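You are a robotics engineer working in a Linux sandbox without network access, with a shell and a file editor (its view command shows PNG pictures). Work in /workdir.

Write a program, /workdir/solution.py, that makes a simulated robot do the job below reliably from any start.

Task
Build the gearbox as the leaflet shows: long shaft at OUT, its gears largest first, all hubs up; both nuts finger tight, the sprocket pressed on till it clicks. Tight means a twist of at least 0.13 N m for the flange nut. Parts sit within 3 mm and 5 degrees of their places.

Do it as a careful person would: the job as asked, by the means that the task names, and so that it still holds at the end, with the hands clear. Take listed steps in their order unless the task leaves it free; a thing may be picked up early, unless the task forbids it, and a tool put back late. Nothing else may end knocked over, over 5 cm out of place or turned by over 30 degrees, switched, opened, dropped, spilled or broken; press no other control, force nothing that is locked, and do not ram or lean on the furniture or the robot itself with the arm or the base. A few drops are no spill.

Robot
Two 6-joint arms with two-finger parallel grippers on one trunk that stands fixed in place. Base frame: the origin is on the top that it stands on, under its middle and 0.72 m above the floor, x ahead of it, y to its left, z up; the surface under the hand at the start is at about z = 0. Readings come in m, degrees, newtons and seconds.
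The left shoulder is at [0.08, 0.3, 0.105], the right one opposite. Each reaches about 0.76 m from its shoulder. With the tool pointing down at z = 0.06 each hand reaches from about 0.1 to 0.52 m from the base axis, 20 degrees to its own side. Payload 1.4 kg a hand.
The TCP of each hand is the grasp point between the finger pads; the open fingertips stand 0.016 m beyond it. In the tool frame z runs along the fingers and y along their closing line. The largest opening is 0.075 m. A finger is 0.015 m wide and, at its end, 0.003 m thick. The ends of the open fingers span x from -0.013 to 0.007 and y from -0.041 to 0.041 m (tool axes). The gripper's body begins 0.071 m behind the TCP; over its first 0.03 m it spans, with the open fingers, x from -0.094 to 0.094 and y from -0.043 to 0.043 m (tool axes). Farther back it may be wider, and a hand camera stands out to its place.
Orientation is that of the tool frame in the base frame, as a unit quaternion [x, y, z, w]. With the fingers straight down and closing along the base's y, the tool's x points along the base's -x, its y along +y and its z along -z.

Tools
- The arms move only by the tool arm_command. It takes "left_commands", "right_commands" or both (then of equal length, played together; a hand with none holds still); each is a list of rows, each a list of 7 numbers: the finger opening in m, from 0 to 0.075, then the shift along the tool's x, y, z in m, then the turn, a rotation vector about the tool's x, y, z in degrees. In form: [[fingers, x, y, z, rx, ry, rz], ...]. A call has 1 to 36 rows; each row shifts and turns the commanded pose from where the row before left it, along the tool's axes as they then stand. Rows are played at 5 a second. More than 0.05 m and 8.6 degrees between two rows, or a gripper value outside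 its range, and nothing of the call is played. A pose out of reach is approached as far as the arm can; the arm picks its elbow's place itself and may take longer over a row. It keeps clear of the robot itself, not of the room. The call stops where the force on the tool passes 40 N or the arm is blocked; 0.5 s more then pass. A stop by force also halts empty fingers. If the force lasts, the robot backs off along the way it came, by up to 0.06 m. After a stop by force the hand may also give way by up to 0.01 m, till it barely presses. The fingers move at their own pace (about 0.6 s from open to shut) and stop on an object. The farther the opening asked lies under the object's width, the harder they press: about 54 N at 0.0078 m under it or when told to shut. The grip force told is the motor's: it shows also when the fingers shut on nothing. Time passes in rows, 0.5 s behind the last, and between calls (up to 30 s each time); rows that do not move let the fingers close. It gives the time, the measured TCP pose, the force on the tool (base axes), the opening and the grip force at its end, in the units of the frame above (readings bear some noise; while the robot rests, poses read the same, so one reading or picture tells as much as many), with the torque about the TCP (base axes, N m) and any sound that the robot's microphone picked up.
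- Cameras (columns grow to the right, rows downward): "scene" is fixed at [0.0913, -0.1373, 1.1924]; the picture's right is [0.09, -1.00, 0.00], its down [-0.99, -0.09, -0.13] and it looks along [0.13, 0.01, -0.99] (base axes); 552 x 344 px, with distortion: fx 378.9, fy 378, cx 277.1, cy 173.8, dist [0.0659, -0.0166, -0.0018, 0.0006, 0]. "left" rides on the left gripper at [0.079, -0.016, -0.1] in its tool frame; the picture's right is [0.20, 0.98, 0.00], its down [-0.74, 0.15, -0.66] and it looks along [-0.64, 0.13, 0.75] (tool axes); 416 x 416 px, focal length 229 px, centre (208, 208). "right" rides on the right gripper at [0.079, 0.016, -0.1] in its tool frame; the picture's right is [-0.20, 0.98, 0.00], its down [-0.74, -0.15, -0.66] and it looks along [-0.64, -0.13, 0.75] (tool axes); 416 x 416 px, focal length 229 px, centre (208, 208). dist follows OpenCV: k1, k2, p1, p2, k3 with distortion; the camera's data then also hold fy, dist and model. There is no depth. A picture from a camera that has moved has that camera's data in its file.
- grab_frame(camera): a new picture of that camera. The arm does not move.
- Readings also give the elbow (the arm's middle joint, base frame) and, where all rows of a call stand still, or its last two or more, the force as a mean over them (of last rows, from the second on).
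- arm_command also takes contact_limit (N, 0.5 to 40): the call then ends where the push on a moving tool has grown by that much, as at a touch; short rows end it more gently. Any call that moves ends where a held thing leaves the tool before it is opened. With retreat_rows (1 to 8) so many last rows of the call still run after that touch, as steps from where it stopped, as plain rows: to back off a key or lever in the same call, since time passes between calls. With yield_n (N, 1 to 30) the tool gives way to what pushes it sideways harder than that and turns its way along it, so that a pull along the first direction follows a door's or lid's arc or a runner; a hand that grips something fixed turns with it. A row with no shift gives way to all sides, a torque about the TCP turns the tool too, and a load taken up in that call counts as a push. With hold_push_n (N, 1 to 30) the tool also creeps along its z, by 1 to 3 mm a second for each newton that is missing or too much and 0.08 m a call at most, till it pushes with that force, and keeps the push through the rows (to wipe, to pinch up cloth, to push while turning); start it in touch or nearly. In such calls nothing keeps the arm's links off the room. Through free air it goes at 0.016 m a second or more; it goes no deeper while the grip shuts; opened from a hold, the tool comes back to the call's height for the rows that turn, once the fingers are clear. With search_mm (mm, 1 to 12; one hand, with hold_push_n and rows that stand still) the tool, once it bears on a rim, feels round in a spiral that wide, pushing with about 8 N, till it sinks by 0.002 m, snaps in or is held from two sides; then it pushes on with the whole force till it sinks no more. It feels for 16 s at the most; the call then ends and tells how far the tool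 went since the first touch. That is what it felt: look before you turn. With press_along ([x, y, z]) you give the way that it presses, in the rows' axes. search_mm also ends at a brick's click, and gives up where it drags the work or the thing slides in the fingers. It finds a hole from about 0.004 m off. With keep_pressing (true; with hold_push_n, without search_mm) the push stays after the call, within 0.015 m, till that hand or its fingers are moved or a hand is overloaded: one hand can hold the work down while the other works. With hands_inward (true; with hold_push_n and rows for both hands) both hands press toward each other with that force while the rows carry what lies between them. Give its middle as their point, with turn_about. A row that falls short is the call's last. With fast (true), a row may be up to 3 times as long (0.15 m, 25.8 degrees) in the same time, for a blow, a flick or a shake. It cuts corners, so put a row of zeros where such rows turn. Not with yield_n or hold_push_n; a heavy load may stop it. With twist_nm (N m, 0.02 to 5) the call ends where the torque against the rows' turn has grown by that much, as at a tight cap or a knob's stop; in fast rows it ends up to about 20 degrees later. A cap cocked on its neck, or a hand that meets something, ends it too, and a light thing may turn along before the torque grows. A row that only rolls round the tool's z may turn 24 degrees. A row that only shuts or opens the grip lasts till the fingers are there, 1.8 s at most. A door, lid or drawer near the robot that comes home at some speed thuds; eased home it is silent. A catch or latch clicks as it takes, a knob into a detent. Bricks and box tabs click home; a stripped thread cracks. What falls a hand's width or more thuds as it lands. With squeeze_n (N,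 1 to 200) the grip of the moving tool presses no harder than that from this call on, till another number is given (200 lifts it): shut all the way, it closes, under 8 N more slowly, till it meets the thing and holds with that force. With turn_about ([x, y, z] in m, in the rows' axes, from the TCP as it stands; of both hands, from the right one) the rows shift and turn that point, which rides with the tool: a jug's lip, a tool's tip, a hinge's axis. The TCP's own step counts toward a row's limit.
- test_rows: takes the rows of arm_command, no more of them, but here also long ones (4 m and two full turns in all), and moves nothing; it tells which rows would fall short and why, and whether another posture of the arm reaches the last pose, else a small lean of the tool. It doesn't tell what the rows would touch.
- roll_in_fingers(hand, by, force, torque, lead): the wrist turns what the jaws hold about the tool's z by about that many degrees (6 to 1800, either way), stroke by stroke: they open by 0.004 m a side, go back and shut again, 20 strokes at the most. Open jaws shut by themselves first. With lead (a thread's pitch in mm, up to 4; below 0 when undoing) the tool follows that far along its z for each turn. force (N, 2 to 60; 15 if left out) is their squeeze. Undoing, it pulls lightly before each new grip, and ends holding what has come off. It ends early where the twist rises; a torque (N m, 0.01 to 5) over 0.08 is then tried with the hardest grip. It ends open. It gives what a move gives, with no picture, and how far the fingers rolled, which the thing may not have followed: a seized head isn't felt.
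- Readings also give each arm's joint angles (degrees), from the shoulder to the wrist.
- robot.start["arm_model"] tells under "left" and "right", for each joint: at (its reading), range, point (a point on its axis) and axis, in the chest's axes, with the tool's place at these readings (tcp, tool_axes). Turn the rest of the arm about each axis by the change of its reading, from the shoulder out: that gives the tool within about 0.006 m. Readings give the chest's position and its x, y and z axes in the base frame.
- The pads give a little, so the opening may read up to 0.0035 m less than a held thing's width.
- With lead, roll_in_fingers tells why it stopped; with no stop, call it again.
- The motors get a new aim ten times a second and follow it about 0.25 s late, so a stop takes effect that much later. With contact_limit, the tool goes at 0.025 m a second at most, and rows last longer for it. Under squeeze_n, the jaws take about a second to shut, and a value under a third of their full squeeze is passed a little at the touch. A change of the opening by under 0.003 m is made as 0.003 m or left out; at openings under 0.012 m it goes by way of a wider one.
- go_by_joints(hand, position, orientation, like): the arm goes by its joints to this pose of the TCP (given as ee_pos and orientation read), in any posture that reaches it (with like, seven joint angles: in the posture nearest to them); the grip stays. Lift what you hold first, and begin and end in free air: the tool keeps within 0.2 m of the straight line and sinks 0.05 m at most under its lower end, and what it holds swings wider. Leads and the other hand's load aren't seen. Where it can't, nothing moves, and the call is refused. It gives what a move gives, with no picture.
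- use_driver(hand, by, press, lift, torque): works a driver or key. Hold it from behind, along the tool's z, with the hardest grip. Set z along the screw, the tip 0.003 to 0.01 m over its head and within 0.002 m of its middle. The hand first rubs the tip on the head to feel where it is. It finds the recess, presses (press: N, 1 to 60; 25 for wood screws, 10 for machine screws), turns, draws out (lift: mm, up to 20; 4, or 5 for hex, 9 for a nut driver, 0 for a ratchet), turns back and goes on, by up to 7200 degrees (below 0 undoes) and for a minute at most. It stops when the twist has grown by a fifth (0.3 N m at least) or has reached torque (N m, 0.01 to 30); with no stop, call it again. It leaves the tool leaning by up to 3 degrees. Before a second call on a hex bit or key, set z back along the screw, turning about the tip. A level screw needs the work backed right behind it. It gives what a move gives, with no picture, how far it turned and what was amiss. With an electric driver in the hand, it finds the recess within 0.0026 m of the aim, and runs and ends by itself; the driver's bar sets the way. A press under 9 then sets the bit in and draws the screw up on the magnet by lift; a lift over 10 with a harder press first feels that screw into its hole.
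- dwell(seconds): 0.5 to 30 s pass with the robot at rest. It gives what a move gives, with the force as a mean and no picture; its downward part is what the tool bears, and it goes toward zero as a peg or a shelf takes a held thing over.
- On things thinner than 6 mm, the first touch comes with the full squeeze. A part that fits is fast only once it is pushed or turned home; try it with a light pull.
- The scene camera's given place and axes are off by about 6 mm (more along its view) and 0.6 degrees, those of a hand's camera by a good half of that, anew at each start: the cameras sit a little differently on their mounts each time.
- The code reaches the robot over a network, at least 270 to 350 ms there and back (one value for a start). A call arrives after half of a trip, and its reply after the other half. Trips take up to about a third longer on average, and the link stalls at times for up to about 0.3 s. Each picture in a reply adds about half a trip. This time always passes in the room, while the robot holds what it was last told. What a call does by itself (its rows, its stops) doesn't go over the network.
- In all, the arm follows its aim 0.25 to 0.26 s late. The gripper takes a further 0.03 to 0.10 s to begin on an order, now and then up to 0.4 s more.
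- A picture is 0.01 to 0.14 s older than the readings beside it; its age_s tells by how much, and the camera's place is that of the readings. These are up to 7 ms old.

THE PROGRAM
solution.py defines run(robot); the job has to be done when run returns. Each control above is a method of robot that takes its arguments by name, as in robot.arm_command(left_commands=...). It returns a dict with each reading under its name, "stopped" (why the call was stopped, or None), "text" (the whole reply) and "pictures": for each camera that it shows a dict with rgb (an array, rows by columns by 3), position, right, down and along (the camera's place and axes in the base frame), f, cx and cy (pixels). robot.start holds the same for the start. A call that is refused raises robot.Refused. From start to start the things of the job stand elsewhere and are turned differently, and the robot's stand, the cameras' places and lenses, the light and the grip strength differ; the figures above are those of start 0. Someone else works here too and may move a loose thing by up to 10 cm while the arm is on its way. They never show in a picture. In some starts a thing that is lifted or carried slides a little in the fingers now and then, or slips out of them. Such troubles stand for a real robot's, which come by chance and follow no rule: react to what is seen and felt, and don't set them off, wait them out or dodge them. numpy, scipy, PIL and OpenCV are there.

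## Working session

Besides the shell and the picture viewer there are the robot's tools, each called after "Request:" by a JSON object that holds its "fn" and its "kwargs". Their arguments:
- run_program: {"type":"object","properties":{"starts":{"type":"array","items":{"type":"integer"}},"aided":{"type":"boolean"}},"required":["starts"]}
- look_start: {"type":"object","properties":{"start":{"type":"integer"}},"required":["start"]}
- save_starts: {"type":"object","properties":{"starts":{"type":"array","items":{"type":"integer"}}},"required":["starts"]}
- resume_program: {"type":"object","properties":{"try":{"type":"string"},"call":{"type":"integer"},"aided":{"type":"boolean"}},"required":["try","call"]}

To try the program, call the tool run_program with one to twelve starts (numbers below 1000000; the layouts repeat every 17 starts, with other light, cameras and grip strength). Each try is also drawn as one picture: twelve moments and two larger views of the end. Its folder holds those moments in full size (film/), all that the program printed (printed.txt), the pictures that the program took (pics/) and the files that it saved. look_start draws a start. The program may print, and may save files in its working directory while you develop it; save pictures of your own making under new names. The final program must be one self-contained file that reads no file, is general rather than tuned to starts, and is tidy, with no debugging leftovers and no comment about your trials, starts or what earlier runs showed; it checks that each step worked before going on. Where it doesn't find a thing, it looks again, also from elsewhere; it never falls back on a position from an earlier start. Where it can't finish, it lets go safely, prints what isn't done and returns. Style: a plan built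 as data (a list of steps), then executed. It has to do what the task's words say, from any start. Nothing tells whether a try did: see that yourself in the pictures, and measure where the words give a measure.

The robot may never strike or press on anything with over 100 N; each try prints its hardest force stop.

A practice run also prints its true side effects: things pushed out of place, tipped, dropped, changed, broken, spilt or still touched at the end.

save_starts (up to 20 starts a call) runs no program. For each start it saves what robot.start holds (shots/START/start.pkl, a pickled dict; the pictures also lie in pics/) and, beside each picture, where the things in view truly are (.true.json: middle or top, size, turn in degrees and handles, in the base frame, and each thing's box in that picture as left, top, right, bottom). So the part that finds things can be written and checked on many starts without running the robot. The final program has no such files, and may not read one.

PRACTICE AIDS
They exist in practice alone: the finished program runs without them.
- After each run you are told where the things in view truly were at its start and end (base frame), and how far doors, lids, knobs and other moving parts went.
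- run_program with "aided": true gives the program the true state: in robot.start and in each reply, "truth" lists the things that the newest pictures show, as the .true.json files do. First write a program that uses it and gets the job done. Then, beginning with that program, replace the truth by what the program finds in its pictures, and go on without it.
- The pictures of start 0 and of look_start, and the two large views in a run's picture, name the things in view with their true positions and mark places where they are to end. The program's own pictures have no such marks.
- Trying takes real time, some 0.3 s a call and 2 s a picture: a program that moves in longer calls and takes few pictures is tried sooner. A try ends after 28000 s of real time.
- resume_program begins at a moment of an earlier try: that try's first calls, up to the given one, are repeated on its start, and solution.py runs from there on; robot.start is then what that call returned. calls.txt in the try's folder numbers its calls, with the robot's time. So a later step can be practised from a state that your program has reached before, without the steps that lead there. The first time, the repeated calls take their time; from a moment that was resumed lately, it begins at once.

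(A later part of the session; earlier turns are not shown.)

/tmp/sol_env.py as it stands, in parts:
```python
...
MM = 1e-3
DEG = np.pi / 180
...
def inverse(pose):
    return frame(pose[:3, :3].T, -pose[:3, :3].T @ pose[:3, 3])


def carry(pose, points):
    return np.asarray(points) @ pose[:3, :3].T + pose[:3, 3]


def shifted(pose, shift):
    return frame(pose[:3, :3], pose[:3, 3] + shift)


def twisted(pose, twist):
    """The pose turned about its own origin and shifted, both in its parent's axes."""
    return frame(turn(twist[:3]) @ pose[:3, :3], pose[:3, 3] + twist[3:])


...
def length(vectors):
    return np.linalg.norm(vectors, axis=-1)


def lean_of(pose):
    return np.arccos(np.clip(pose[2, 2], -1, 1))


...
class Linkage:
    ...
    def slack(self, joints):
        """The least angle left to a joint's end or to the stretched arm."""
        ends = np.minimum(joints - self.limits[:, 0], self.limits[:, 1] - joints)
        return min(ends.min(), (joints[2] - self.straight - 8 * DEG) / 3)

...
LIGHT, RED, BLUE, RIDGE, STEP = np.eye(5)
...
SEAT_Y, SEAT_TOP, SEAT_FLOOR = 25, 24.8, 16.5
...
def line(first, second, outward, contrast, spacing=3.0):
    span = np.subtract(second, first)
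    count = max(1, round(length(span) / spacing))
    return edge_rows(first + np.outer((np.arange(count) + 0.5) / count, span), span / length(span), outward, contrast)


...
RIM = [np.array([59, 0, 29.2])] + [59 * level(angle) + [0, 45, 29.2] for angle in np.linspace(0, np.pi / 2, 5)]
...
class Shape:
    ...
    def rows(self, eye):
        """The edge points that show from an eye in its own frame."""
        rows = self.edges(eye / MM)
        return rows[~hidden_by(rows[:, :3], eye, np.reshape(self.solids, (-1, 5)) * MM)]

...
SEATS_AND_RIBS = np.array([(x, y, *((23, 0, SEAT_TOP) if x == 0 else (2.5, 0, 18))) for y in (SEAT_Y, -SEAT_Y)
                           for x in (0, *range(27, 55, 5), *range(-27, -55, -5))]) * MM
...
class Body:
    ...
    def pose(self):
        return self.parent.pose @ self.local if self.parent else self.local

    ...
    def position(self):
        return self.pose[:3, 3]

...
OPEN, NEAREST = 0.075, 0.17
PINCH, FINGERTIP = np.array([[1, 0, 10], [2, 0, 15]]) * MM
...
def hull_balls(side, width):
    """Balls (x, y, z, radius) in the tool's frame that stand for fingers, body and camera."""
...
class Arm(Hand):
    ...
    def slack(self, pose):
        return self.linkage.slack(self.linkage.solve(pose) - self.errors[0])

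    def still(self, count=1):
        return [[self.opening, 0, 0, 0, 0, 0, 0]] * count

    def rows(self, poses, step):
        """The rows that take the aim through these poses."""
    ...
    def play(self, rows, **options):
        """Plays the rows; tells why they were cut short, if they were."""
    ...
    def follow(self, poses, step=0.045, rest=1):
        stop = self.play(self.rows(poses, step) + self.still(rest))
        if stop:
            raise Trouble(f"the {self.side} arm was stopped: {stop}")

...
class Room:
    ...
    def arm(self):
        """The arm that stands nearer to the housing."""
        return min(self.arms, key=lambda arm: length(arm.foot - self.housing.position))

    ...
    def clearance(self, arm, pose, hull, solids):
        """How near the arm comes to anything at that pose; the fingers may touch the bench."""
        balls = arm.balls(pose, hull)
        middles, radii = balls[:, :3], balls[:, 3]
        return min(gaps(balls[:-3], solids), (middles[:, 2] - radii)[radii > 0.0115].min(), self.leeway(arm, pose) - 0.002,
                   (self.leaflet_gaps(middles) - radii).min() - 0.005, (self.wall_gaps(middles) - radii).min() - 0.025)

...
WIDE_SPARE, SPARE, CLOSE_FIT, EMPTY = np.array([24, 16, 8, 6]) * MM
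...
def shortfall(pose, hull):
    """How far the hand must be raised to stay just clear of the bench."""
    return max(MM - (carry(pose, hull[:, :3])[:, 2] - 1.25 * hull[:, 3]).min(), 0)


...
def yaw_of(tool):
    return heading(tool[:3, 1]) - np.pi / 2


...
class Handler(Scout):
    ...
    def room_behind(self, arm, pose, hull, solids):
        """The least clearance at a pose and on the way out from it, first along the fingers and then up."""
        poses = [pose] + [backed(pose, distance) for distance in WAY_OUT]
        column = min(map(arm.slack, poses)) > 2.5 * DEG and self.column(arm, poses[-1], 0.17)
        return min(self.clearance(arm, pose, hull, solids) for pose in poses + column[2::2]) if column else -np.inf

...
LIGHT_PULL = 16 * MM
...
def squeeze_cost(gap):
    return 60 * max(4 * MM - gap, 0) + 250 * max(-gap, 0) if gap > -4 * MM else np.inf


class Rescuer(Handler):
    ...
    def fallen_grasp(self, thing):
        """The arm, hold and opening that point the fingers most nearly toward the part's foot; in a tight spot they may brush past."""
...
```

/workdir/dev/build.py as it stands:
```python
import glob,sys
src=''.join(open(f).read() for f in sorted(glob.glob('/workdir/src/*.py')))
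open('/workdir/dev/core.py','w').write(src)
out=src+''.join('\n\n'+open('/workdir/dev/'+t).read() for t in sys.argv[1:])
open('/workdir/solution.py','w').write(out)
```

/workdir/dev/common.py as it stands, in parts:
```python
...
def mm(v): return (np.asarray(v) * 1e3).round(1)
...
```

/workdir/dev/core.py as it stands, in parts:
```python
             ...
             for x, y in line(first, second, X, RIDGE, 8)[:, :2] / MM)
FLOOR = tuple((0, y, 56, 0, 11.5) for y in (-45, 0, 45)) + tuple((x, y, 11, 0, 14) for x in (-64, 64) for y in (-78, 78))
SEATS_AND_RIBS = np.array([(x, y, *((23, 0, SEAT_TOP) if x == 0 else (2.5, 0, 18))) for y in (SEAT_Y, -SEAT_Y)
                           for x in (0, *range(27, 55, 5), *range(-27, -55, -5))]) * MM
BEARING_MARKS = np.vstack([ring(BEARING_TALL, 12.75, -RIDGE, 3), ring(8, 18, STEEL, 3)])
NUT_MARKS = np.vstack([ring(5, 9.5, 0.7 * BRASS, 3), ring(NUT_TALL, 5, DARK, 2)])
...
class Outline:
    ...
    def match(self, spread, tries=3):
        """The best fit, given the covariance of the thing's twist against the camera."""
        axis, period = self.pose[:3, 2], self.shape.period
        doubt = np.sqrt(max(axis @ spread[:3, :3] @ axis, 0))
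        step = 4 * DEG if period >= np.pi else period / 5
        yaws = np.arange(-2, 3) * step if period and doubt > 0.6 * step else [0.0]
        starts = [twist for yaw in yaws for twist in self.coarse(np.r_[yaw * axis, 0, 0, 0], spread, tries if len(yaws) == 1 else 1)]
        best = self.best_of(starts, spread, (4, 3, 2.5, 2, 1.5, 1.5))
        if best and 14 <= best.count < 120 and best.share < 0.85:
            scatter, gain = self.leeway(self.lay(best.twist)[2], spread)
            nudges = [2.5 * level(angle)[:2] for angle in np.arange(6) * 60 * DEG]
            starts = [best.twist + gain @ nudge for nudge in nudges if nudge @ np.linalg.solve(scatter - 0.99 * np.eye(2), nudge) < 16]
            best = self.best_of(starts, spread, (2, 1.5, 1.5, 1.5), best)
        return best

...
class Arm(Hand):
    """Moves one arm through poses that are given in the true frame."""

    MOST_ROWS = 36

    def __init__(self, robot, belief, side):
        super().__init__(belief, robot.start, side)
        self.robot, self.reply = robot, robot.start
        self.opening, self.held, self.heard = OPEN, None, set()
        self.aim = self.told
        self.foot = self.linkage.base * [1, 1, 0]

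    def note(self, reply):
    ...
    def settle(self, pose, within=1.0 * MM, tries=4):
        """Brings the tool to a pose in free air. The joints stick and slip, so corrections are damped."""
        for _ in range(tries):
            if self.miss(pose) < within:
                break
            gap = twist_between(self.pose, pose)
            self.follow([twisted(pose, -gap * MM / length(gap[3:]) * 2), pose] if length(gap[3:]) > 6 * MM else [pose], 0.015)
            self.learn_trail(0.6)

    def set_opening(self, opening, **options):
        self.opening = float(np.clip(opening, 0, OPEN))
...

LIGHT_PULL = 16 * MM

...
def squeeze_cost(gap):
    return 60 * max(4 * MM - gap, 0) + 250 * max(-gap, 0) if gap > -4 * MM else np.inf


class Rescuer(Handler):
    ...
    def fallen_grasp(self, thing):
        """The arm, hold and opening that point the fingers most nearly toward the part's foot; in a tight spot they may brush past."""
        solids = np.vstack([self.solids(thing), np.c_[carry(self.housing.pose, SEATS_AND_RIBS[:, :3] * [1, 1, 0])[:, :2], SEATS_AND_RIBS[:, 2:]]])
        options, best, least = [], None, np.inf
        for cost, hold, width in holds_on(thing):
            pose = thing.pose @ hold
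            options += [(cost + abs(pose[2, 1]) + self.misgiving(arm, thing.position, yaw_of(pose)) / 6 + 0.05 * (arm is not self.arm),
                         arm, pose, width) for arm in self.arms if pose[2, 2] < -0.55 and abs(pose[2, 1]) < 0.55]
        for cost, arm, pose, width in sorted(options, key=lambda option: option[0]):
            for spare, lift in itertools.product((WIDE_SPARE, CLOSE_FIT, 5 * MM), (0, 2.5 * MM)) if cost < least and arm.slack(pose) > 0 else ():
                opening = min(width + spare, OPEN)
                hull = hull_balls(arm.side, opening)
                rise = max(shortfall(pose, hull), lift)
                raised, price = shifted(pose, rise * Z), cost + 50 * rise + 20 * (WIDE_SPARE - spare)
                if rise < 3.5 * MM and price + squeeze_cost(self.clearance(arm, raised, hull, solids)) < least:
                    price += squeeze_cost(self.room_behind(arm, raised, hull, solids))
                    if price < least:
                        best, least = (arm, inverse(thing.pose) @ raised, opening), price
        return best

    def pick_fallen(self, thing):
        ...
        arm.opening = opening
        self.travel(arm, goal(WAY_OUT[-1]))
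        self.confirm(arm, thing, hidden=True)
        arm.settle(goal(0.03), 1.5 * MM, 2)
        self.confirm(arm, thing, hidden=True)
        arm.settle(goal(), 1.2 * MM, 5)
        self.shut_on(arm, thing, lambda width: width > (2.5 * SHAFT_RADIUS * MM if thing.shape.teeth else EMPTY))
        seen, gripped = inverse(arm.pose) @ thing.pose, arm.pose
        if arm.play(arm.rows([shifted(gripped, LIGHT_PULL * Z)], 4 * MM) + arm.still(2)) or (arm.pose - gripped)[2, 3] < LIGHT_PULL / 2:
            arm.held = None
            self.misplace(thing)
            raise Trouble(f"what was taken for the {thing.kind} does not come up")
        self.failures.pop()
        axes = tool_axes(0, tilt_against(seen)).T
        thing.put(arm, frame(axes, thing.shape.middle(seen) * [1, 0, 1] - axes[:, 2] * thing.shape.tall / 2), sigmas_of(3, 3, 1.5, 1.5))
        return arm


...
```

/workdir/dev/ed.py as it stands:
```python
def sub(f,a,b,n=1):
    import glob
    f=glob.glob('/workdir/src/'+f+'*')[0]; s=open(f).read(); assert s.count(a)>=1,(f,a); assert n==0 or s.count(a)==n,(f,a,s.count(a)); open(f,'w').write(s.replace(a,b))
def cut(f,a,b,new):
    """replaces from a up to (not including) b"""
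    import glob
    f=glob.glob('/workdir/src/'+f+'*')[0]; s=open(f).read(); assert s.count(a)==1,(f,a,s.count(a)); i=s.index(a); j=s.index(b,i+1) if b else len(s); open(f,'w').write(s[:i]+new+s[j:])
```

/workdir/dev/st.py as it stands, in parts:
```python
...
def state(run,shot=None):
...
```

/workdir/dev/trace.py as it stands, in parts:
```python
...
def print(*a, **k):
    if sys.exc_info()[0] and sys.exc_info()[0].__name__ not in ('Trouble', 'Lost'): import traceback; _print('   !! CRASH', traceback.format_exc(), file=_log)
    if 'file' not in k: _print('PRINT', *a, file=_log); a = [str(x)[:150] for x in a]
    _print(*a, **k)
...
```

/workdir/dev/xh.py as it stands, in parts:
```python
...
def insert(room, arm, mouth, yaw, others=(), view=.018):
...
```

```bash
cd /workdir && cat dev/st.py dev/common.py; ls runs/037_start24/*.pkl; cat > /tmp/e1.py <<'E'
import sys; sys.path.insert(0,'/workdir/dev')
from ed import *
sub('e_arm','''            self.follow([twisted(pose, -gap * MM / length(gap[3:]) * 2), pose] if length(gap[3:]) > 6 * MM else [pose], 0.015)
''','''            self.follow([twisted(pose, -gap * MM / length(gap[3:]) * 2), pose] if length(gap[3:]) > 6 * MM else [pose], 0.015)
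            if length(self.force) > self.BLOCKED:
                break
''')
sub('e_arm','    MOST_ROWS = 36\n','    MOST_ROWS, BLOCKED = 36, 14\n')
sub('e_arm','"""Brings the tool to a pose in free air. The joints stick and slip, so corrections are damped."""','"""Brings the tool to a pose unless something is in the way. The joints stick and slip, so corrections are damped."""')
sub('h_rescue','LIGHT_PULL = 16 * MM','LIFTS, PULL, LIGHT_PULL = np.array([0, 2.5, 5, 6.5]) * MM, 36 * MM, 20')
sub('h_rescue','if gap > -4 * MM else','if gap > -3 * MM else')
cut('h_rescue','            for spare, lift in itertools.product(','        return best','''            for spare, lift in itertools.product((WIDE_SPARE, CLOSE_FIT, 5 * MM), LIFTS) if cost < least and arm.slack(pose) > 0 else ():
                opening = min(width + spare, OPEN)
                hull = hull_balls(arm.side, opening)
                rise = max(shortfall(pose, hull), lift)
                raised, price = shifted(pose, rise * Z), cost + 50 * rise + 200 * max(rise - 3.5 * MM, 0) + 20 * (WIDE_SPARE - spare)
                if rise < max(lift, 3.5 * MM) + 0.1 * MM and price + squeeze_cost(self.clearance(arm, raised, hull, solids)) < least:
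                    closing = np.vstack([hull_balls(arm.side, gap) for gap in np.arange(width, opening, 5 * MM)])
                    price += squeeze_cost(min(self.room_behind(arm, raised, hull, solids), self.clearance(arm, raised, closing, solids)))
                    if price < least:
                        best, least = (arm, inverse(thing.pose) @ raised, opening), price
''')
cut('h_rescue','        if arm.play(arm.rows([shifted(gripped, LIGHT_PULL','            arm.held = None','''        stop = arm.play(arm.rows([shifted(gripped, PULL * Z)], 5 * MM) + arm.still(2), contact_limit=LIGHT_PULL)
        if stop or arm.pose[2, 3] < gripped[2, 3] + PULL / 4:
''')
E
python /tmp/e1.py; python dev/build.py
```

```text
"""loads a state of a run offline and puts poses of a picture in"""
from sh import *
import u
M=env('common.py'); globals().update({k:v for k,v in vars(M).items() if not k.startswith('__')})
def state(run,shot=None):
    S=shots(run); n=S[shot-1]['n'] if shot else 1e9
    fs=[f for f in glob.glob(f'/workdir/runs/{run}/state_*') if int(os.path.basename(f).split('_')[1])<=n]
    job=load(Null(),max(fs,key=lambda f:int(os.path.basename(f).split('_')[1])))
    if shot:
        s=S[shot-1]
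        for t,p in zip(job.things,s['poses']):
            t.known=p is not None
            if t.known: t.parent,t.local=None,p
    return job
# ---------------- dev helpers
import pickle, os, sys, time
np.set_printoptions(precision=2, suppress=True, linewidth=170)
KIND = {'ball bearing': 'bearing', 'short input shaft': 'short shaft', 'long output shaft': 'long shaft', 'bearing bridge': 'bridge', 'flange nut': 'nut', 'drive sprocket': 'sprocket'}
def kind_of(n): return KIND.get(n, n.replace('-hubbed', ''))
class Tap:
    """counts calls and logs replies"""
    def __init__(s, robot, n=0):
        s.r = robot; s.start = robot.start; s.Refused = robot.Refused; s.n = n; s.truth = robot.start.get('truth'); s.f = open('replies.txt', 'a')
    def __getattr__(s, k):
        if k.startswith('__'): raise AttributeError(k)
        def call(**a):
            rep = getattr(s.r, k)(**a); s.n += 1
            if 'truth' in rep: s.truth = rep['truth']
            opts = {x: (y if 'commands' not in x else len(y)) for x, y in a.items()}
            s.f.write(f"{s.n} {k} {opts} " + str({x: y for x, y in rep.items() if x not in ('text', 'pictures', 'truth', 'chest position', 'chest axes') and 'elbow' not in x and (x.split('_')[0] not in SIDES or any(x.split('_')[0] in str(z) for z in (*a, *[v for v in a.values() if isinstance(v, str)])))}) + '\n'); s.f.flush()
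            return rep
        return call
    def __getstate__(s): return {'n': s.n}
    def __setstate__(s, d): s.__dict__.update(d)
def by_truth(room, truth):
    T = {}
    for t in truth: T.setdefault(kind_of(t['name']), []).append(t)
    a, b = (np.array(T[k][0]['centre']) * [1, 1, 0] for k in ('long shaft', 'short shaft'))
    yaw = round((heading(b - a) / DEG - 90) / 45) * 45 * DEG
    room.rack.put(None, upright((a + b) / 2, yaw), sigmas_of(.05, 1, 2, .2))
    h = (a + b) / 2 - turn(yaw * Z) @ [.115, .2, 0]
    room.housing.put(None, upright(h, yaw), sigmas_of(.02, .5, 2, .1))
    room.leaflet.put(None, upright(h + .185 * level(yaw), yaw), sigmas_of(.1, 5, 30, 1))
    for th in room.things[3:]:
        t = T[th.kind].pop()
        th.put(None, upright([*t['centre'][:2], t['foot_top_z'][0]], (t['yaw'] - (90 if th.kind == 'bridge' else 0)) * DEG), sigmas_of(.3, 30 if th.kind in ('nut', 'sprocket') else 2 if th.kind == 'bridge' else 0, 2, .3))
SHOTS = []
_pic, _sight = Room.picture, Room.sight
def pic2(s, arm):
    v = _pic(s, arm); SHOTS.append(dict(n=s.robot.n, side=arm.side, seen=[])); return v
def sight2(s, arm, view, thing, *a):
    r = _sight(s, arm, view, thing, *a)
    SHOTS[-1]['seen'].append((s.things.index(thing), r))
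    SHOTS[-1].update(cam=arm.camera.pose, tool=arm.pose, told=arm.told, width=arm.width, errors=arm.errors.copy(), held=arm.held and s.things.index(arm.held),
                     poses=[t.pose if t.known else None for t in s.things], truth=s.robot.truth)
    return r
Room.picture, Room.sight = pic2, sight2
def save(job, tag):
    class P(pickle.Pickler):
        def persistent_id(s, o):
            if isinstance(o, Shape): return ('shape', next(k for k, v in SHAPES.items() if v is o))
            if isinstance(o, Tap): return ('robot', '')
            if isinstance(o, type) and o.__name__ in globals() and globals()[o.__name__] is o and o.__module__ == Room.__module__: return ('class', o.__name__)
    P(open(f'state_{job.robot.n}_{tag}.pkl', 'wb')).dump(job)
    pickle.dump(SHOTS, open('shots.pkl', 'wb'))
def load(robot, path):
    tap = Tap(robot, int(os.path.basename(path).split('_')[1]))
    class U(pickle.Unpickler):
        def persistent_load(s, p): return SHAPES[p[1]] if p[0] == 'shape' else tap if p[0] == 'robot' else globals()[p[1]]
    return U(open(path, 'rb')).load()
def mm(v): return (np.asarray(v) * 1e3).round(1)
def tw(t): return np.r_[t[:3] / DEG, t[3:] / MM].round(1)
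runs/037_start24/shots.pkl
runs/037_start24/state_106_1.pkl
runs/037_start24/state_62_0.pkl
```

```bash
cd /workdir/dev && cat > t49.py <<'E'
from st import *
import time
job=state('037_start24',41)
b=[p for p in job.parts if p.kind=='bearing' and lean_of(p.pose)<.2 and abs(p.position[2]-.012)<.003][0]
print(mm(carry(inverse(job.housing.pose),b.position)))
for k in range(6):
    t=time.time(); g=job.fallen_grasp(b)
    if not g: print('none'); break
    arm,hold,op=g; p=b.pose@hold
    print(arm.side,'yaw',round(yaw_of(p)/DEG),'tilt',round(np.arccos(-p[2,2])/DEG),'open',mm(op),'tip',mm(carry(p,FINGERTIP)),round(time.time()-t,1))
    job.failures.append((arm,b.position,yaw_of(p)))
E
python t49.py
```

```text
[-37.8 -42.5  12.1]
right yaw 60 tilt 0 open 43.0 tip [ 371.6 -276.3   12.3] 13.0
right yaw 15 tilt 40 open 59.0 tip [ 374.5 -274.8   15.3] 10.5
right yaw 60 tilt 0 open 43.0 tip [ 371.6 -276.3   12.3] 15.2
right yaw -30 tilt 24 open 43.0 tip [ 373.1 -276.    14.8] 10.4
right yaw -120 tilt 28 open 40.0 tip [ 373.7 -272.6   13.4] 12.9
right yaw 60 tilt 0 open 43.0 tip [ 371.6 -276.3   12.3] 15.5
```

```bash
cd /workdir && grep -n "SEATS_AND_RIBS\|WALL" src/*.py; grep -n "^def gaps" -A14 src/*.py; grep -n "^def heights" -A10 src/*.py
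```

```text
src/b_shapes.py:290:WALL = tuple((x * end, y * sign, 4, 0, 28.5) for first, second in zip(RIM, RIM[1:]) for end in (1, -1) for sign in (1, -1)
src/b_shapes.py:293:SEATS_AND_RIBS = np.array([(x, y, *((23, 0, SEAT_TOP) if x == 0 else (2.5, 0, 18))) for y in (SEAT_Y, -SEAT_Y)
src/b_shapes.py:304:    "housing": Shape(housing_edges, POSTS + WALL + FLOOR, np.pi, housing_marks()),
src/h_rescue.py:33:        solids = np.vstack([self.solids(thing), np.c_[carry(self.housing.pose, SEATS_AND_RIBS[:, :3] * [1, 1, 0])[:, :2], SEATS_AND_RIBS[:, 2:]]])
src/f_room.py:16:def gaps(balls, solids):
src/f_room.py-17-    """The least distance between balls and upright cylinders."""
src/f_room.py-18-    low, high = balls[:, :2].min(0) - 0.08, balls[:, :2].max(0) + 0.08
src/f_room.py-19-    near = ((solids[:, :2] + solids[:, 2:3] > low) & (solids[:, :2] - solids[:, 2:3] < high)).all(1)
src/f_room.py-20-    solids = np.float32(solids[near & (solids[:, 4] > (balls[:, 2] - balls[:, 3]).min() - 0.04)])
src/f_room.py-21-    if not len(solids):
src/f_room.py-22-        return 0.04
src/f_room.py-23-    x, y, z, radius = np.float32(balls[balls[:, 2] - balls[:, 3] < solids[:, 4].max() + 0.04]).T[..., None]
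src/f_room.py-24-    across = np.hypot(x - solids[:, 0], y - solids[:, 1]) - solids[:, 2]
src/f_room.py-25-    up = np.maximum(solids[:, 3] - z, z - solids[:, 4])
src/f_room.py-26-    distance = np.hypot(np.maximum(across, 0), np.maximum(up, 0)) + np.minimum(np.maximum(across, up), 0)
src/f_room.py-27-    return float((distance - radius).min(initial=0.04))
src/f_room.py-28-
src/f_room.py-29-
src/f_room.py-30-def apart(balls, others):
src/f_room.py:35:def heights(points, solids, margin):
src/f_room.py-36-    """The top of the highest of these cylinders, widened by a margin, at each point."""
src/f_room.py-37-    tops = np.zeros(points.shape[:-1], np.float32)
src/f_room.py-38-    for x, y, radius, _, top in solids:
src/f_room.py-39-        tops[(length(points[..., :2] - [x, y]) < radius + margin) & (tops < top)] = top
src/f_room.py-40-    return tops
src/f_room.py-41-
src/f_room.py-42-
src/f_room.py-43-class Room:
src/f_room.py-44-    """The robot's picture of its workplace: what is where, and how to get about in it."""
src/f_room.py-45-
```

```bash
cd /workdir && cat > /tmp/e2.py <<'E'
import sys; sys.path.insert(0,'/workdir/dev')
from ed import *
cut('b_shapes','WALL = tuple(','FLOOR = tuple','''WALL, FINE_WALL = (tuple((x * end, y * sign, 4, 0, 28.5) for first, second in zip(RIM, RIM[1:]) for end in (1, -1) for sign in (1, -1)
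                         for x, y in line(first, second, X, RIDGE, spacing)[:, :2] / MM) for spacing in (8, 3))
''')
cut('b_shapes','SEATS_AND_RIBS = ','BEARING_MARKS','''SEATS_AND_RIBS = tuple((x, y, *((23, 0, SEAT_TOP) if x == 0 else (2.5, 0, 18))) for y in (SEAT_Y, -SEAT_Y)
                       for x in (0, *range(27, 55, 3), *range(-27, -55, -3)))
FINE_SOLIDS = np.array(FINE_WALL + SEATS_AND_RIBS) * MM
''')
sub('h_rescue','np.c_[carry(self.housing.pose, SEATS_AND_RIBS[:, :3] * [1, 1, 0])[:, :2], SEATS_AND_RIBS[:, 2:]]','np.c_[carry(self.housing.pose, FINE_SOLIDS[:, :3] * [1, 1, 0])[:, :2], FINE_SOLIDS[:, 2:]]')
E
python /tmp/e2.py; python dev/build.py; cd dev; python t49.py
```

```text
[-37.8 -42.5  12.1]
right yaw 15 tilt 40 open 59.0 tip [ 374.5 -274.8   15.3] 19.4
right yaw 45 tilt 8 open 40.0 tip [ 370.9 -276.6   15. ] 22.0
right yaw -30 tilt 24 open 40.0 tip [ 373.1 -276.    14.8] 17.9
right yaw 15 tilt 40 open 59.0 tip [ 374.5 -274.8   15.3] 18.4
right yaw 45 tilt 8 open 40.0 tip [ 370.9 -276.6   15. ] 17.7
right yaw -30 tilt 24 open 40.0 tip [ 373.1 -276.    14.8] 17.3
```

```bash
cd /workdir && python dev/build.py common.py trace.py x14.py
```

```text
(no output)
```

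Request:
{"fn": "run_program", "kwargs": {"starts": [19,22,24], "aided": true}}

```text
start 19: the program ran to its end; ended at 4550 s after 847 calls; force stops 0; side effects: none; picture: runs/038_start19/film.png
truly, at the start (base frame, m): ball bearing middle [0.653, 0.41, 0.006], turned 166.0 degrees; short input shaft middle [0.51, 0.388, 0.059], turned -90.0 degrees; ball bearing middle [0.393, 0.5, 0.006], turned -102.0 degrees; long output shaft middle [0.51, 0.332, 0.07], turned -90.0 degrees; small red-hubbed gear middle [0.302, 0.339, 0.01], turned 25.0 degrees; large red-hubbed gear middle [0.23, -0.228, 0.01], turned -56.0 degrees; small yellow-hubbed gear middle [0.295, 0.419, 0.01], turned -38.0 degrees; large yellow-hubbed gear middle [0.255, 0.039, 0.01], turned 88.0 degrees; large blue-hubbed gear middle [0.15, 0.364, 0.01], turned 85.0 degrees; small blue-hubbed gear middle [0.341, -0.287, 0.01], turned 119.0 degrees; large green-hubbed gear middle [0.401, 0.366, 0.01], turned 5.0 degrees; small green-hubbed gear middle [0.481, 0.002, 0.01], turned 148.0 degrees; bearing bridge middle [0.182, 0.148, 0.006], turned 164.0 degrees; flange nut middle [0.494, -0.127, 0.006], turned -40.0 degrees; flange nut middle [0.536, 0.272, 0.006], turned -172.0 degrees; drive sprocket middle [0.378, -0.154, 0.008], turned -127.0 degrees
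truly, at the end (base frame, m): ball bearing middle [0.395, 0.185, 0.022], turned 151.0 degrees; short input shaft middle [0.489, 0.392, 0.061], turned -82.0 degrees; ball bearing middle [0.395, 0.135, 0.022], turned -69.0 degrees; long output shaft middle [0.51, 0.332, 0.07], turned -90.0 degrees; small red-hubbed gear middle [0.302, 0.339, 0.01], turned 25.0 degrees; large red-hubbed gear middle [0.23, -0.228, 0.01], turned -56.0 degrees; small yellow-hubbed gear middle [0.295, 0.419, 0.01], turned -38.0 degrees; large yellow-hubbed gear middle [0.255, 0.039, 0.01], turned 88.0 degrees; large blue-hubbed gear middle [0.15, 0.364, 0.01], turned 85.0 degrees; small blue-hubbed gear middle [0.341, -0.287, 0.01], turned 119.0 degrees; large green-hubbed gear middle [0.401, 0.366, 0.01], turned 5.0 degrees; small green-hubbed gear middle [0.481, 0.002, 0.01], turned 148.0 degrees; bearing bridge middle [0.182, 0.148, 0.006], turned 164.0 degrees; flange nut middle [0.494, -0.127, 0.006], turned -40.0 degrees; flange nut middle [0.536, 0.272, 0.006], turned -172.0 degrees; drive sprocket middle [0.378, -0.154, 0.008], turned -127.0 degrees
bearing on the OUT side: the left arm was stopped: stopped in row 9 (left hand): the held thing left the tool; the commanded pose is now the measured 
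short shaft on the IN side: injected drop
short shaft on the IN side: the fingers did not close on the short shaft as they should
short shaft on the IN side: found no way to take the fallen short shaft
short shaft on the IN side: found no way to take the fallen short shaft
short shaft on the IN side: the short shaft is not where it was
short shaft on the IN side: the short shaft is not where it was
short shaft on the IN side: the fingers did not close on the short shaft as they should
short shaft on the IN side: what was taken for the short shaft does not come up
short shaft on the IN side: what was taken for the short shaft does not come up
short shaft on the IN side: the short shaft is not where it was
short shaft on the IN side: found no way to take the fallen short shaft
short shaft on the IN side: the fingers did not close on the short shaft as they should
short shaft on the IN side: found no way to take the fallen short shaft
short shaft on the IN side: the fingers did not close on the short shaft as they should
gave up on the short shaft on the IN side
Not done: short shaft on the IN side, long shaft on the OUT side, small red gear on the IN side, large red gear on the OUT side, small yellow gear on

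start 22: the program ran to its end; ended at 4452 s after 1347 calls; force stops 2, the hardest at 40 N; side effects: none; picture: runs/038_start22/film.png
truly, at the start (base frame, m): ball bearing middle [0.616, 0.422, 0.006], turned -32.0 degrees; short input shaft middle [0.51, 0.388, 0.059], turned -90.0 degrees; ball bearing middle [0.587, 0.546, 0.006], turned 58.0 degrees; long output shaft middle [0.51, 0.332, 0.07], turned -90.0 degrees; small red-hubbed gear middle [0.264, 0.363, 0.01], turned 123.0 degrees; large red-hubbed gear middle [0.203, -0.234, 0.01], turned -174.0 degrees; small yellow-hubbed gear middle [0.373, 0.446, 0.01], turned -33.0 degrees; large yellow-hubbed gear middle [0.148, -0.082, 0.01], turned 45.0 degrees; large blue-hubbed gear middle [0.242, 0.511, 0.01], turned 158.0 degrees; small blue-hubbed gear middle [0.41, -0.151, 0.01], turned -7.0 degrees; large green-hubbed gear middle [0.254, 0.23, 0.01], turned 64.0 degrees; small green-hubbed gear middle [0.505, -0.063, 0.01], turned -162.0 degrees; bearing bridge middle [0.337, 0.017, 0.006], turned 172.0 degrees; flange nut middle [0.2, 0.151, 0.006], turned -99.0 degrees; flange nut middle [0.426, -0.066, 0.006], turned -51.0 degrees; drive sprocket middle [0.465, -0.235, 0.008], turned -92.0 degrees
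truly, at the end (base frame, m): ball bearing middle [0.395, 0.135, 0.022], turned -147.0 degrees; short input shaft middle [0.395, 0.185, 0.067], turned -99.0 degrees; ball bearing middle [0.395, 0.185, 0.022], turned -1.0 degrees; long output shaft middle [0.395, 0.135, 0.078], turned 169.0 degrees; small red-hubbed gear middle [0.293, 0.327, 0.01], turned 40.0 degrees; large red-hubbed gear middle [0.203, -0.234, 0.01], turned -174.0 degrees; small yellow-hubbed gear middle [0.38, 0.443, 0.01], turned -35.0 degrees; large blue-hubbed gear middle [0.241, 0.512, 0.01], turned 156.0 degrees; small blue-hubbed gear middle [0.41, -0.151, 0.01], turned -7.0 degrees; large green-hubbed gear middle [0.255, 0.229, 0.01], turned 63.0 degrees; small green-hubbed gear middle [0.505, -0.063, 0.01], turned -162.0 degrees; bearing bridge middle [0.337, 0.017, 0.006], turned 172.0 degrees; flange nut middle [0.2, 0.151, 0.006], turned -99.0 degrees; flange nut middle [0.426, -0.066, 0.006], turned -51.0 degrees; drive sprocket middle [0.465, -0.235, 0.008], turned -92.0 degrees; clogged filter element middle [0.365, -0.805, 0.038], turned -90.0 degrees
bearing on the OUT side: injected drop
short shaft on the IN side: injected drop
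long shaft on the OUT side: injected drop
long shaft on the OUT side: the left arm was stopped: left hand out of reach, approached as far as the arm can
small red gear on the IN side: injected drop
small red gear on the IN side: the small red gear is not at its place
small red gear on the IN side: the left arm was stopped: stopped in row 3 (left hand): the force on the tool passed its limit at 40 N (the readings ar
small red gear on the IN side: the left arm was stopped: left hand out of reach, approached as far as the arm can
small red gear on the IN side: the left arm was stopped: left hand out of reach, approached as far as the arm can
small red gear on the IN side: the left arm was stopped: left hand out of reach, approached as far as the arm can
small red gear on the IN side: the small red gear does not stay upright
small red gear on the IN side: the fingers did not close on the small red gear as they should
small red gear on the IN side: the right arm was stopped: stopped in row 4 (right hand): the force on the tool passed its limit at 40 N (the readings 
small red gear on the IN side: the right arm was stopped: stopped in row 33 (right hand): the held thing left the tool; the commanded pose is now the 
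small red gear on the IN side: the fingers did not close on the small red gear as they should
small red gear on the IN side: the small red gear does not stay upright
small red gear on the IN side: the small red gear does not stay upright
small red gear on the IN side: the left arm was stopped: left hand out of reach, approached as far as the arm can
gave up on the small red gear on the IN side
Not done: small red gear on the IN side, large red gear on the OUT side, small yellow gear on the IN side, large yellow gear on the OUT side, large bl

start 24: the program ran to its end; ended at 2937 s after 1125 calls; force stops 4, the hardest at 50 N; side effects: none; picture: runs/038_start24/film.png
truly, at the start (base frame, m): ball bearing middle [0.484, 0.18, 0.006], turned -108.0 degrees; short input shaft middle [0.51, -0.012, 0.059], turned -90.0 degrees; ball bearing middle [0.545, 0.081, 0.006], turned -72.0 degrees; long output shaft middle [0.51, -0.068, 0.07], turned -90.0 degrees; small red-hubbed gear middle [0.308, -0.086, 0.01], turned -6.0 degrees; large red-hubbed gear middle [0.144, -0.56, 0.01], turned -20.0 degrees; small yellow-hubbed gear middle [0.374, 0.067, 0.01], turned 153.0 degrees; large yellow-hubbed gear middle [0.194, -0.413, 0.01], turned 25.0 degrees; large blue-hubbed gear middle [0.148, -0.031, 0.01], turned -141.0 degrees; small blue-hubbed gear middle [0.34, -0.618, 0.01], turned -149.0 degrees; large green-hubbed gear middle [0.417, -0.066, 0.01], turned 162.0 degrees; small green-hubbed gear middle [0.496, -0.323, 0.01], turned -171.0 degrees; bearing bridge middle [0.165, -0.172, 0.006], turned -19.0 degrees; flange nut middle [0.156, -0.28, 0.006], turned -95.0 degrees; flange nut middle [0.289, -0.27, 0.006], turned 119.0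 degrees; drive sprocket middle [0.498, -0.565, 0.008], turned 135.0 degrees
truly, at the end (base frame, m): short input shaft middle [0.395, -0.215, 0.067], turned 142.0 degrees; long output shaft middle [0.395, -0.265, 0.078], turned 132.0 degrees; large red-hubbed gear middle [0.396, -0.265, 0.041], turned 64.0 degrees; large yellow-hubbed gear middle [0.396, -0.265, 0.06], turned 94.0 degrees; large blue-hubbed gear middle [0.395, -0.215, 0.079], turned -178.0 degrees; small blue-hubbed gear middle [0.395, -0.265, 0.079], turned 179.0 degrees; large green-hubbed gear middle [0.395, -0.215, 0.098], turned 156.0 degrees; small green-hubbed gear middle [0.396, -0.265, 0.098], turned -90.0 degrees; bearing bridge middle [0.395, -0.24, 0.115], turned -90.0 degrees; flange nut middle [0.175, 0.019, 0.009], turned -3.0 degrees; flange nut middle [0.309, -0.263, 0.006], turned 151.0 degrees; drive sprocket middle [0.498, -0.565, 0.008], turned 135.0 degrees
truly, parts that move: white mailer right front ear turns from 90 (shut) to 0 (open) degrees: -0 at the start, -0 to -0 on the way, -0 at the end; white mailer right back ear turns from 90 (shut) to 0 (open) degrees: 0 at the start, 0 to 0 on the way, 0 at the end; white mailer right inner wall turns from 90 (shut) to 0 (open) degrees: 0 at the start, 0 to 0 on the way, 0 at the end; white mailer right outer wall turns from 90 (shut) to 0 (open) degrees: 0 at the start, 0 to 0 on the way, 0 at the end
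bearing on the OUT side: the bearing does not lie flat in its seat
bearing on the IN side: injected drop
short shaft on the IN side: injected drop
long shaft on the OUT side: injected drop
small red gear on the IN side: injected drop
small yellow gear on the IN side: injected drop
small blue gear on the OUT side: injected drop
nut on the IN side: injected drop
nut on the IN side: the nut is not where it was
nut on the IN side: the right arm was stopped: stopped in row 3 (right hand): the force on the tool passed its limit at 40 N (the readings are from af
nut on the IN side: the fingers did not close on the nut as they should
nut on the IN side: the right arm was stopped: stopped in row 4 (right hand): the force on the tool passed its limit at 50 N (the readings are from af
nut on the IN side: the nut is not where it was
nut on the IN side: the nut is not where it was
nut on the IN side: the nut is not where it was
nut on the IN side: the nut is not where it was
nut on the IN side: the right arm was stopped: stopped in row 3 (right hand): the force on the tool passed its limit at 40 N (the readings are from af
nut on the IN side: the nut is not where it was
nut on the IN side: the nut is not where it was
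nut on the IN side: the nut is not where it was
nut on the IN side: the nut is not where it was
gave up on the nut on the IN side
Not done: nut on the IN side, nut on the OUT side, sprocket on the OUT side
```

```bash
cd /workdir; G='DROP|inspect|pick_fallen|put_down|PRINT|~~|CRASH|^=='; grep -nE "$G" runs/038_start19/log.txt | cut -c1-200 | sed -n 8,48p
```

```text
83:DROP short shaft plain [509.3 386.6   0. ] true [489. 392.] z[  7. 116.] tilt 27 yaw -82.0
84:PRINT short shaft on the IN side: injected drop
89:  160 inspect short shaft at [526.8 394.9 119.6] -> False fallen True lean 15 [515.5 387.2 170. ] true [489. 392.] z[  7. 116.] tilt 27 yaw -82.0
130:  211 inspect short shaft at [393.4 158.1  -0.2] -> True fallen True lean 51 [380.  158.   60.1] true [489. 392.] z[  7. 116.] tilt 27 yaw -82.0
133:   !! 224 pick_fallen the fingers did not close on the short shaft as they should
134:PRINT short shaft on the IN side: the fingers did not close on the short shaft as they should
141:  237 inspect short shaft at [396.3 190.6  22.2] -> False fallen True lean 57 [371.5 154.2  50.6] true [489. 392.] z[  7. 116.] tilt 27 yaw -82.0
160:  256 inspect short shaft at [570.6  87.6  39.2] -> True fallen True lean 93 [590.2  51.6  10.3] true [489. 392.] z[  7. 116.] tilt 27 yaw -82.0
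161:   !! 256 pick_fallen found no way to take the fallen short shaft
162:PRINT short shaft on the IN side: found no way to take the fallen short shaft
166:  266 inspect short shaft at [590.2  -0.6  12.8] -> True fallen True lean 93 [591.3 -18.6  10.2] true [489. 392.] z[  7. 116.] tilt 27 yaw -82.0
167:   !! 266 pick_fallen found no way to take the fallen short shaft
168:PRINT short shaft on the IN side: found no way to take the fallen short shaft
175:  277 inspect short shaft at [590.9  33.6  12.8] -> False fallen True lean 93 [591.3 -18.6  10.2] 
189:  294 inspect short shaft at [ 367.5 -249.4   39.2] -> False fallen True lean 93 [591.3 -18.6  10.2] 
203:  311 inspect short shaft at [510.1 429.7  16.5] -> False fallen True lean 93 [591.3 -18.6  10.2] true [489. 392.] z[  7. 116.] tilt 27 yaw -82.0
212:  322 inspect short shaft at [461.7 391.5  52.2] -> False fallen True lean 93 [591.3 -18.6  10.2] true [489. 392.] z[  7. 116.] tilt 27 yaw -82.0
239:  353 inspect short shaft at [392.4 158.8  -0.6] -> True fallen True lean 48 [366.3 176.3  63.6] 
242:   !! 358 pick_fallen the short shaft is not where it was
243:PRINT short shaft on the IN side: the short shaft is not where it was
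253:  369 inspect short shaft at [399.3 179.9  23.1] -> True fallen True lean 61 [371.3 166.1  54.7] 
256:   !! 374 pick_fallen the short shaft is not where it was
257:PRINT short shaft on the IN side: the short shaft is not where it was
266:  385 inspect short shaft at [389.5 126.7  31.6] -> True fallen True lean 76 [388.5 171.9  49.2] 
269:   !! 393 pick_fallen the fingers did not close on the short shaft as they should
270:PRINT short shaft on the IN side: the fingers did not close on the short shaft as they should
282:  405 inspect short shaft at [389.8 130.2  29.7] -> False fallen True lean 75 [389.7 180.8  43.1] true [489. 392.] z[  7. 116.] tilt 27 yaw -82.0
300:  415 inspect short shaft at [323.1 117.   38.1] -> True fallen True lean 88 [327.2 145.1  31.6] 
303:   ~~ 427 {'stopped in row 6 (right hand)': 'the force on the tool changed by as much as was asked; the commanded pose now lies on the '} stopped in row 6 (right hand): the force on the tool chang
304:   !! 427 pick_fallen what was taken for the short shaft does not come up
305:PRINT short shaft on the IN side: what was taken for the short shaft does not come up
314:  440 inspect short shaft at [329.3 187.8  27.3] -> False fallen True lean 91 [328.9 135.6  26.5] true [489. 392.] z[  7. 116.] tilt 27 yaw -82.0
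324:  446 inspect short shaft at [392.  159.4  -0.6] -> True fallen True lean 91 [327.7 177.8  29. ] true [489. 392.] z[  7. 116.] tilt 27 yaw -82.0
327:   ~~ 455 {'stopped in row 5 (left hand)': 'the force on the tool changed by as much as was asked; the commanded pose now lies on the '} stopped in row 5 (left hand): the force on the tool changed
328:   !! 455 pick_fallen what was taken for the short shaft does not come up
329:PRINT short shaft on the IN side: what was taken for the short shaft does not come up
338:  466 inspect short shaft at [331.2 124.1  23.6] -> True fallen True lean 53 [353.7 149.4  64.3] true [489. 392.] z[  7. 116.] tilt 27 yaw -82.0
340:   !! 468 pick_fallen the short shaft is not where it was
341:PRINT short shaft on the IN side: the short shaft is not where it was
353:  479 inspect short shaft at [393.2 135.5  33. ] -> False fallen True lean 53 [353.7 149.4  64.3] true [489. 392.] z[  7. 116.] tilt 27 yaw -82.0
372:  491 inspect short shaft at [320.5 124.8  39.2] -> False fallen True lean 53 [353.7 149.4  64.3] true [489. 392.] z[  7. 116.] tilt 27 yaw -82.0
```

```bash
cd /workdir && G='DROP|inspect|pick_fallen|put_down|PRINT|~~|CRASH|^=='; grep -nE "$G" runs/038_start22/log.txt | cut -c1-190 | awk '/== small red/{p=1} p' | head -60
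```

```text
153:== small red gear on the IN side 837.0 call 330
157:   ~~ 339 {'heard': 'thud'} None [394.6 190.8 171.5] [ 0.  -0.1  0.4] [ 0.4 -1.8]
158:DROP small red gear in [393.3 190.   -0.3] true [431. 199.] z[-1. 55.] tilt 123 yaw -68.0
159:PRINT small red gear on the IN side: injected drop
165:PRINT small red gear on the IN side: the small red gear is not at its place
170:  365 inspect small red gear at [398.4 183.7  30.7] -> True fallen True lean 131 [437.4 197.7  28.3] true [431. 199.] z[-1. 55.] tilt 123 yaw -68.0
173:  372 pick_fallen left small red gear w 38.4 lean 130 alpha -123 at [436.4 198.4  55.2] true [430. 200.] z[24. 81.] tilt 123 yaw -68.0
175:  379 put_down [320. 320.   0.] yaw 75 pitch -92 tilt 34
183:  386 inspect small red gear at [320.  320.1   0. ] -> True fallen True lean 167 [308.5 277.3  12.1] true [307. 279.] z[ 0. 19.] tilt 180 yaw 24.0
186:  394 pick_fallen left small red gear w 38.4 lean 173 alpha -127 at [309.1 281.3  38.3] true [302. 281.] z[28. 49.] tilt 179 yaw 24.0
188:  400 put_down [300. 320.   0.] yaw 75 pitch -92 tilt 34
194:  407 inspect small red gear at [301.1 321.1   0. ] -> True fallen True lean 167 [294.9 288.1  12.2] 
197:  416 pick_fallen left small red gear w 38.6 lean 172 alpha -127 at [296.6 284.   39.5] true [291. 287.] z[30. 50.] tilt 179 yaw 97.0
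199:  422 put_down [300. 320.   0.] yaw 75 pitch -92 tilt 37
205:  429 inspect small red gear at [300.2 320.5   0. ] -> True fallen True lean 165 [283.5 289.2  12.4] true [282. 290.] z[ 0. 19.] tilt 180 yaw -152.0
208:   ~~ 434 {'stopped in row 3 (left hand)': 'the force on the tool passed its limit at 40 N (the readings are from after the stop); the'} stopped in row 3 (left hand): the force on the to
209:   !! 434 pick_fallen the left arm was stopped: stopped in row 3 (left hand): the force on the tool passed its limit at 40 N (the readings are from after the stop); the commanded pose is
210:PRINT small red gear on the IN side: the left arm was stopped: stopped in row 3 (left hand): the force on the tool passed its limit at 40 N (the readings are from after the stop); the co
213:  448 pick_fallen left small red gear w 38.2 lean 169 alpha -127 at [282.2 290.1  43.1] true [279. 290.] z[31. 51.] tilt 179 yaw -152.0
215:  454 put_down [300. 320.   0.] yaw 75 pitch -92 tilt 39
216:   ~~ 455 {'left hand out of reach, approached as fa': 'row 5 (row 5: joint 4 at its end (1 is at the shoulder); short by 0.003 m and 0.0 degrees)'} left hand out of reach, approached as
217:PRINT small red gear on the IN side: the left arm was stopped: left hand out of reach, approached as far as the arm can
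223:  466 inspect small red gear at [299.2 319.    0. ] -> True fallen True lean 168 [292.1 284.2  12. ] true [290. 284.] z[ 0. 19.] tilt 180 yaw -110.0
226:  475 pick_fallen left small red gear w 37.8 lean 172 alpha -126 at [294.7 278.5  40.9] true [288. 283.] z[31. 51.] tilt 179 yaw -110.0
228:  481 put_down [300. 320.   0.] yaw 75 pitch -92 tilt 36
234:  488 inspect small red gear at [300.1 320.6   0. ] -> True fallen True lean 166 [292.6 292.   12.4] 
237:  499 pick_fallen left small red gear w 38.4 lean 174 alpha -130 at [294.  288.7  43.5] true [288. 291.] z[33. 53.] tilt 179 yaw 24.0
239:  505 put_down [300. 360.   0.] yaw 90 pitch -92 tilt 40
245:  512 inspect small red gear at [300.4 360.6   0. ] -> True fallen True lean 166 [299.4 318.9  12.4] 
248:  522 pick_fallen left small red gear w 37.8 lean 173 alpha -131 at [297.7 323.4  42. ] true [292. 322.] z[32. 52.] tilt 179 yaw 152.0
250:  527 put_down [300. 360.   0.] yaw 90 pitch -92 tilt 41
255:  534 inspect small red gear at [300.3 359.4   0. ] -> True fallen True lean 165 [296.9 322.8  12.5] true [294. 325.] z[ 0. 19.] tilt 180 yaw 154.0
258:  543 pick_fallen left small red gear w 38.1 lean 173 alpha -132 at [294.2 328.4  40.9] true [289. 327.] z[31. 50.] tilt 180 yaw 154.0
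260:  549 put_down [300. 360.   0.] yaw 90 pitch -92 tilt 41
265:  556 inspect small red gear at [298.8 359.5   0. ] -> True fallen True lean 168 [299.7 318.7  12. ] 
268:  564 pick_fallen left small red gear w 38.1 lean 174 alpha -126 at [299.1 316.4  40.1] true [293. 317.] z[30. 49.] tilt 179 yaw 167.0
270:  570 put_down [300. 320.   0.] yaw 75 pitch -92 tilt 35
276:  577 inspect small red gear at [299.8 319.8   0. ] -> True fallen True lean 165 [284.4 282.6  12.6] true [283. 283.] z[ 0. 19.] tilt 180 yaw -65.0
279:  589 pick_fallen left small red gear w 38.8 lean 170 alpha -128 at [286.3 284.7  41.4] true [280. 284.] z[31. 51.] tilt 179 yaw -65.0
281:  595 put_down [300. 320.   0.] yaw 75 pitch -92 tilt 40
282:   ~~ 596 {'left hand out of reach, approached as fa': 'row 6 (row 6: joint 4 at its end (1 is at the shoulder); short by 0.011 m and 0.0 degrees)'} left hand out of reach, approached as
283:PRINT small red gear on the IN side: the left arm was stopped: left hand out of reach, approached as far as the arm can
289:  607 inspect small red gear at [300.9 319.9   0. ] -> True fallen True lean 165 [293.5 284.6  12.5] true [292. 284.] z[ 0. 19.] tilt 180 yaw -2.0
292:  615 pick_fallen left small red gear w 38.8 lean 170 alpha -132 at [295.2 286.1  39.6] true [288. 285.] z[30. 50.] tilt 179 yaw -2.0
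294:  621 put_down [300. 360.   0.] yaw 90 pitch -92 tilt 43
295:   ~~ 622 {'left hand out of reach, approached as fa': 'row 6 (row 6: joint 4 at its end (1 is at the shoulder); short by 0.011 m and 0.0 degrees)'} left hand out of reach, approached as
296:PRINT small red gear on the IN side: the left arm was stopped: left hand out of reach, approached as far as the arm can
302:  634 inspect small red gear at [299.8 359.3   0. ] -> True fallen True lean 165 [298.1 325.9  12.5] true [294. 324.] z[ 0. 19.] tilt 180 yaw 70.0
305:  645 pick_fallen left small red gear w 38.3 lean 167 alpha 122 at [296.6 320.8  35.2] true [293. 318.] z[23. 43.] tilt 179 yaw 68.0
307:  653 put_down [300.  320.   21.1] yaw 45 pitch 64 tilt 63
313:  660 inspect small red gear at [300.4 321.2   0. ] -> True fallen True lean 167 [344.3 342.3  12.2] true [342. 343.] z[ 0. 19.] tilt 180 yaw -18.0
316:  668 pick_fallen left small red gear w 38.1 lean 174 alpha -128 at [345.8 343.6  40.2] true [339. 344.] z[30. 50.] tilt 179 yaw -18.0
318:  674 put_down [340. 340.   0.] yaw 90 pitch -92 tilt 36
324:  681 inspect small red gear at [341.9 339.9   0. ] -> True fallen True lean 180 [332.8 303.5   9.6] 
327:  691 pick_fallen left small red gear w 37.8 lean 178 alpha -134 at [334.5 301.1  39.7] true [327. 303.] z[31. 50.] tilt 179 yaw 71.0
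329:  696 put_down [300. 320.   0.] yaw 90 pitch -92 tilt 41
335:  703 inspect small red gear at [300.8 320.4   0. ] -> True fallen True lean 168 [304.5 286.4  12. ] true [302. 287.] z[ 0. 19.] tilt 180 yaw -165.0
338:  712 pick_fallen left small red gear w 38.0 lean 173 alpha -130 at [304.5 288.5  38.8] true [298. 288.] z[29. 49.] tilt 179 yaw -165.0
340:  718 put_down [300. 360.   0.] yaw 90 pitch -92 tilt 40
347:  725 inspect small red gear at [300.9 360.7   0. ] -> True fallen True lean 168 [297.9 325.5  12. ] 
```

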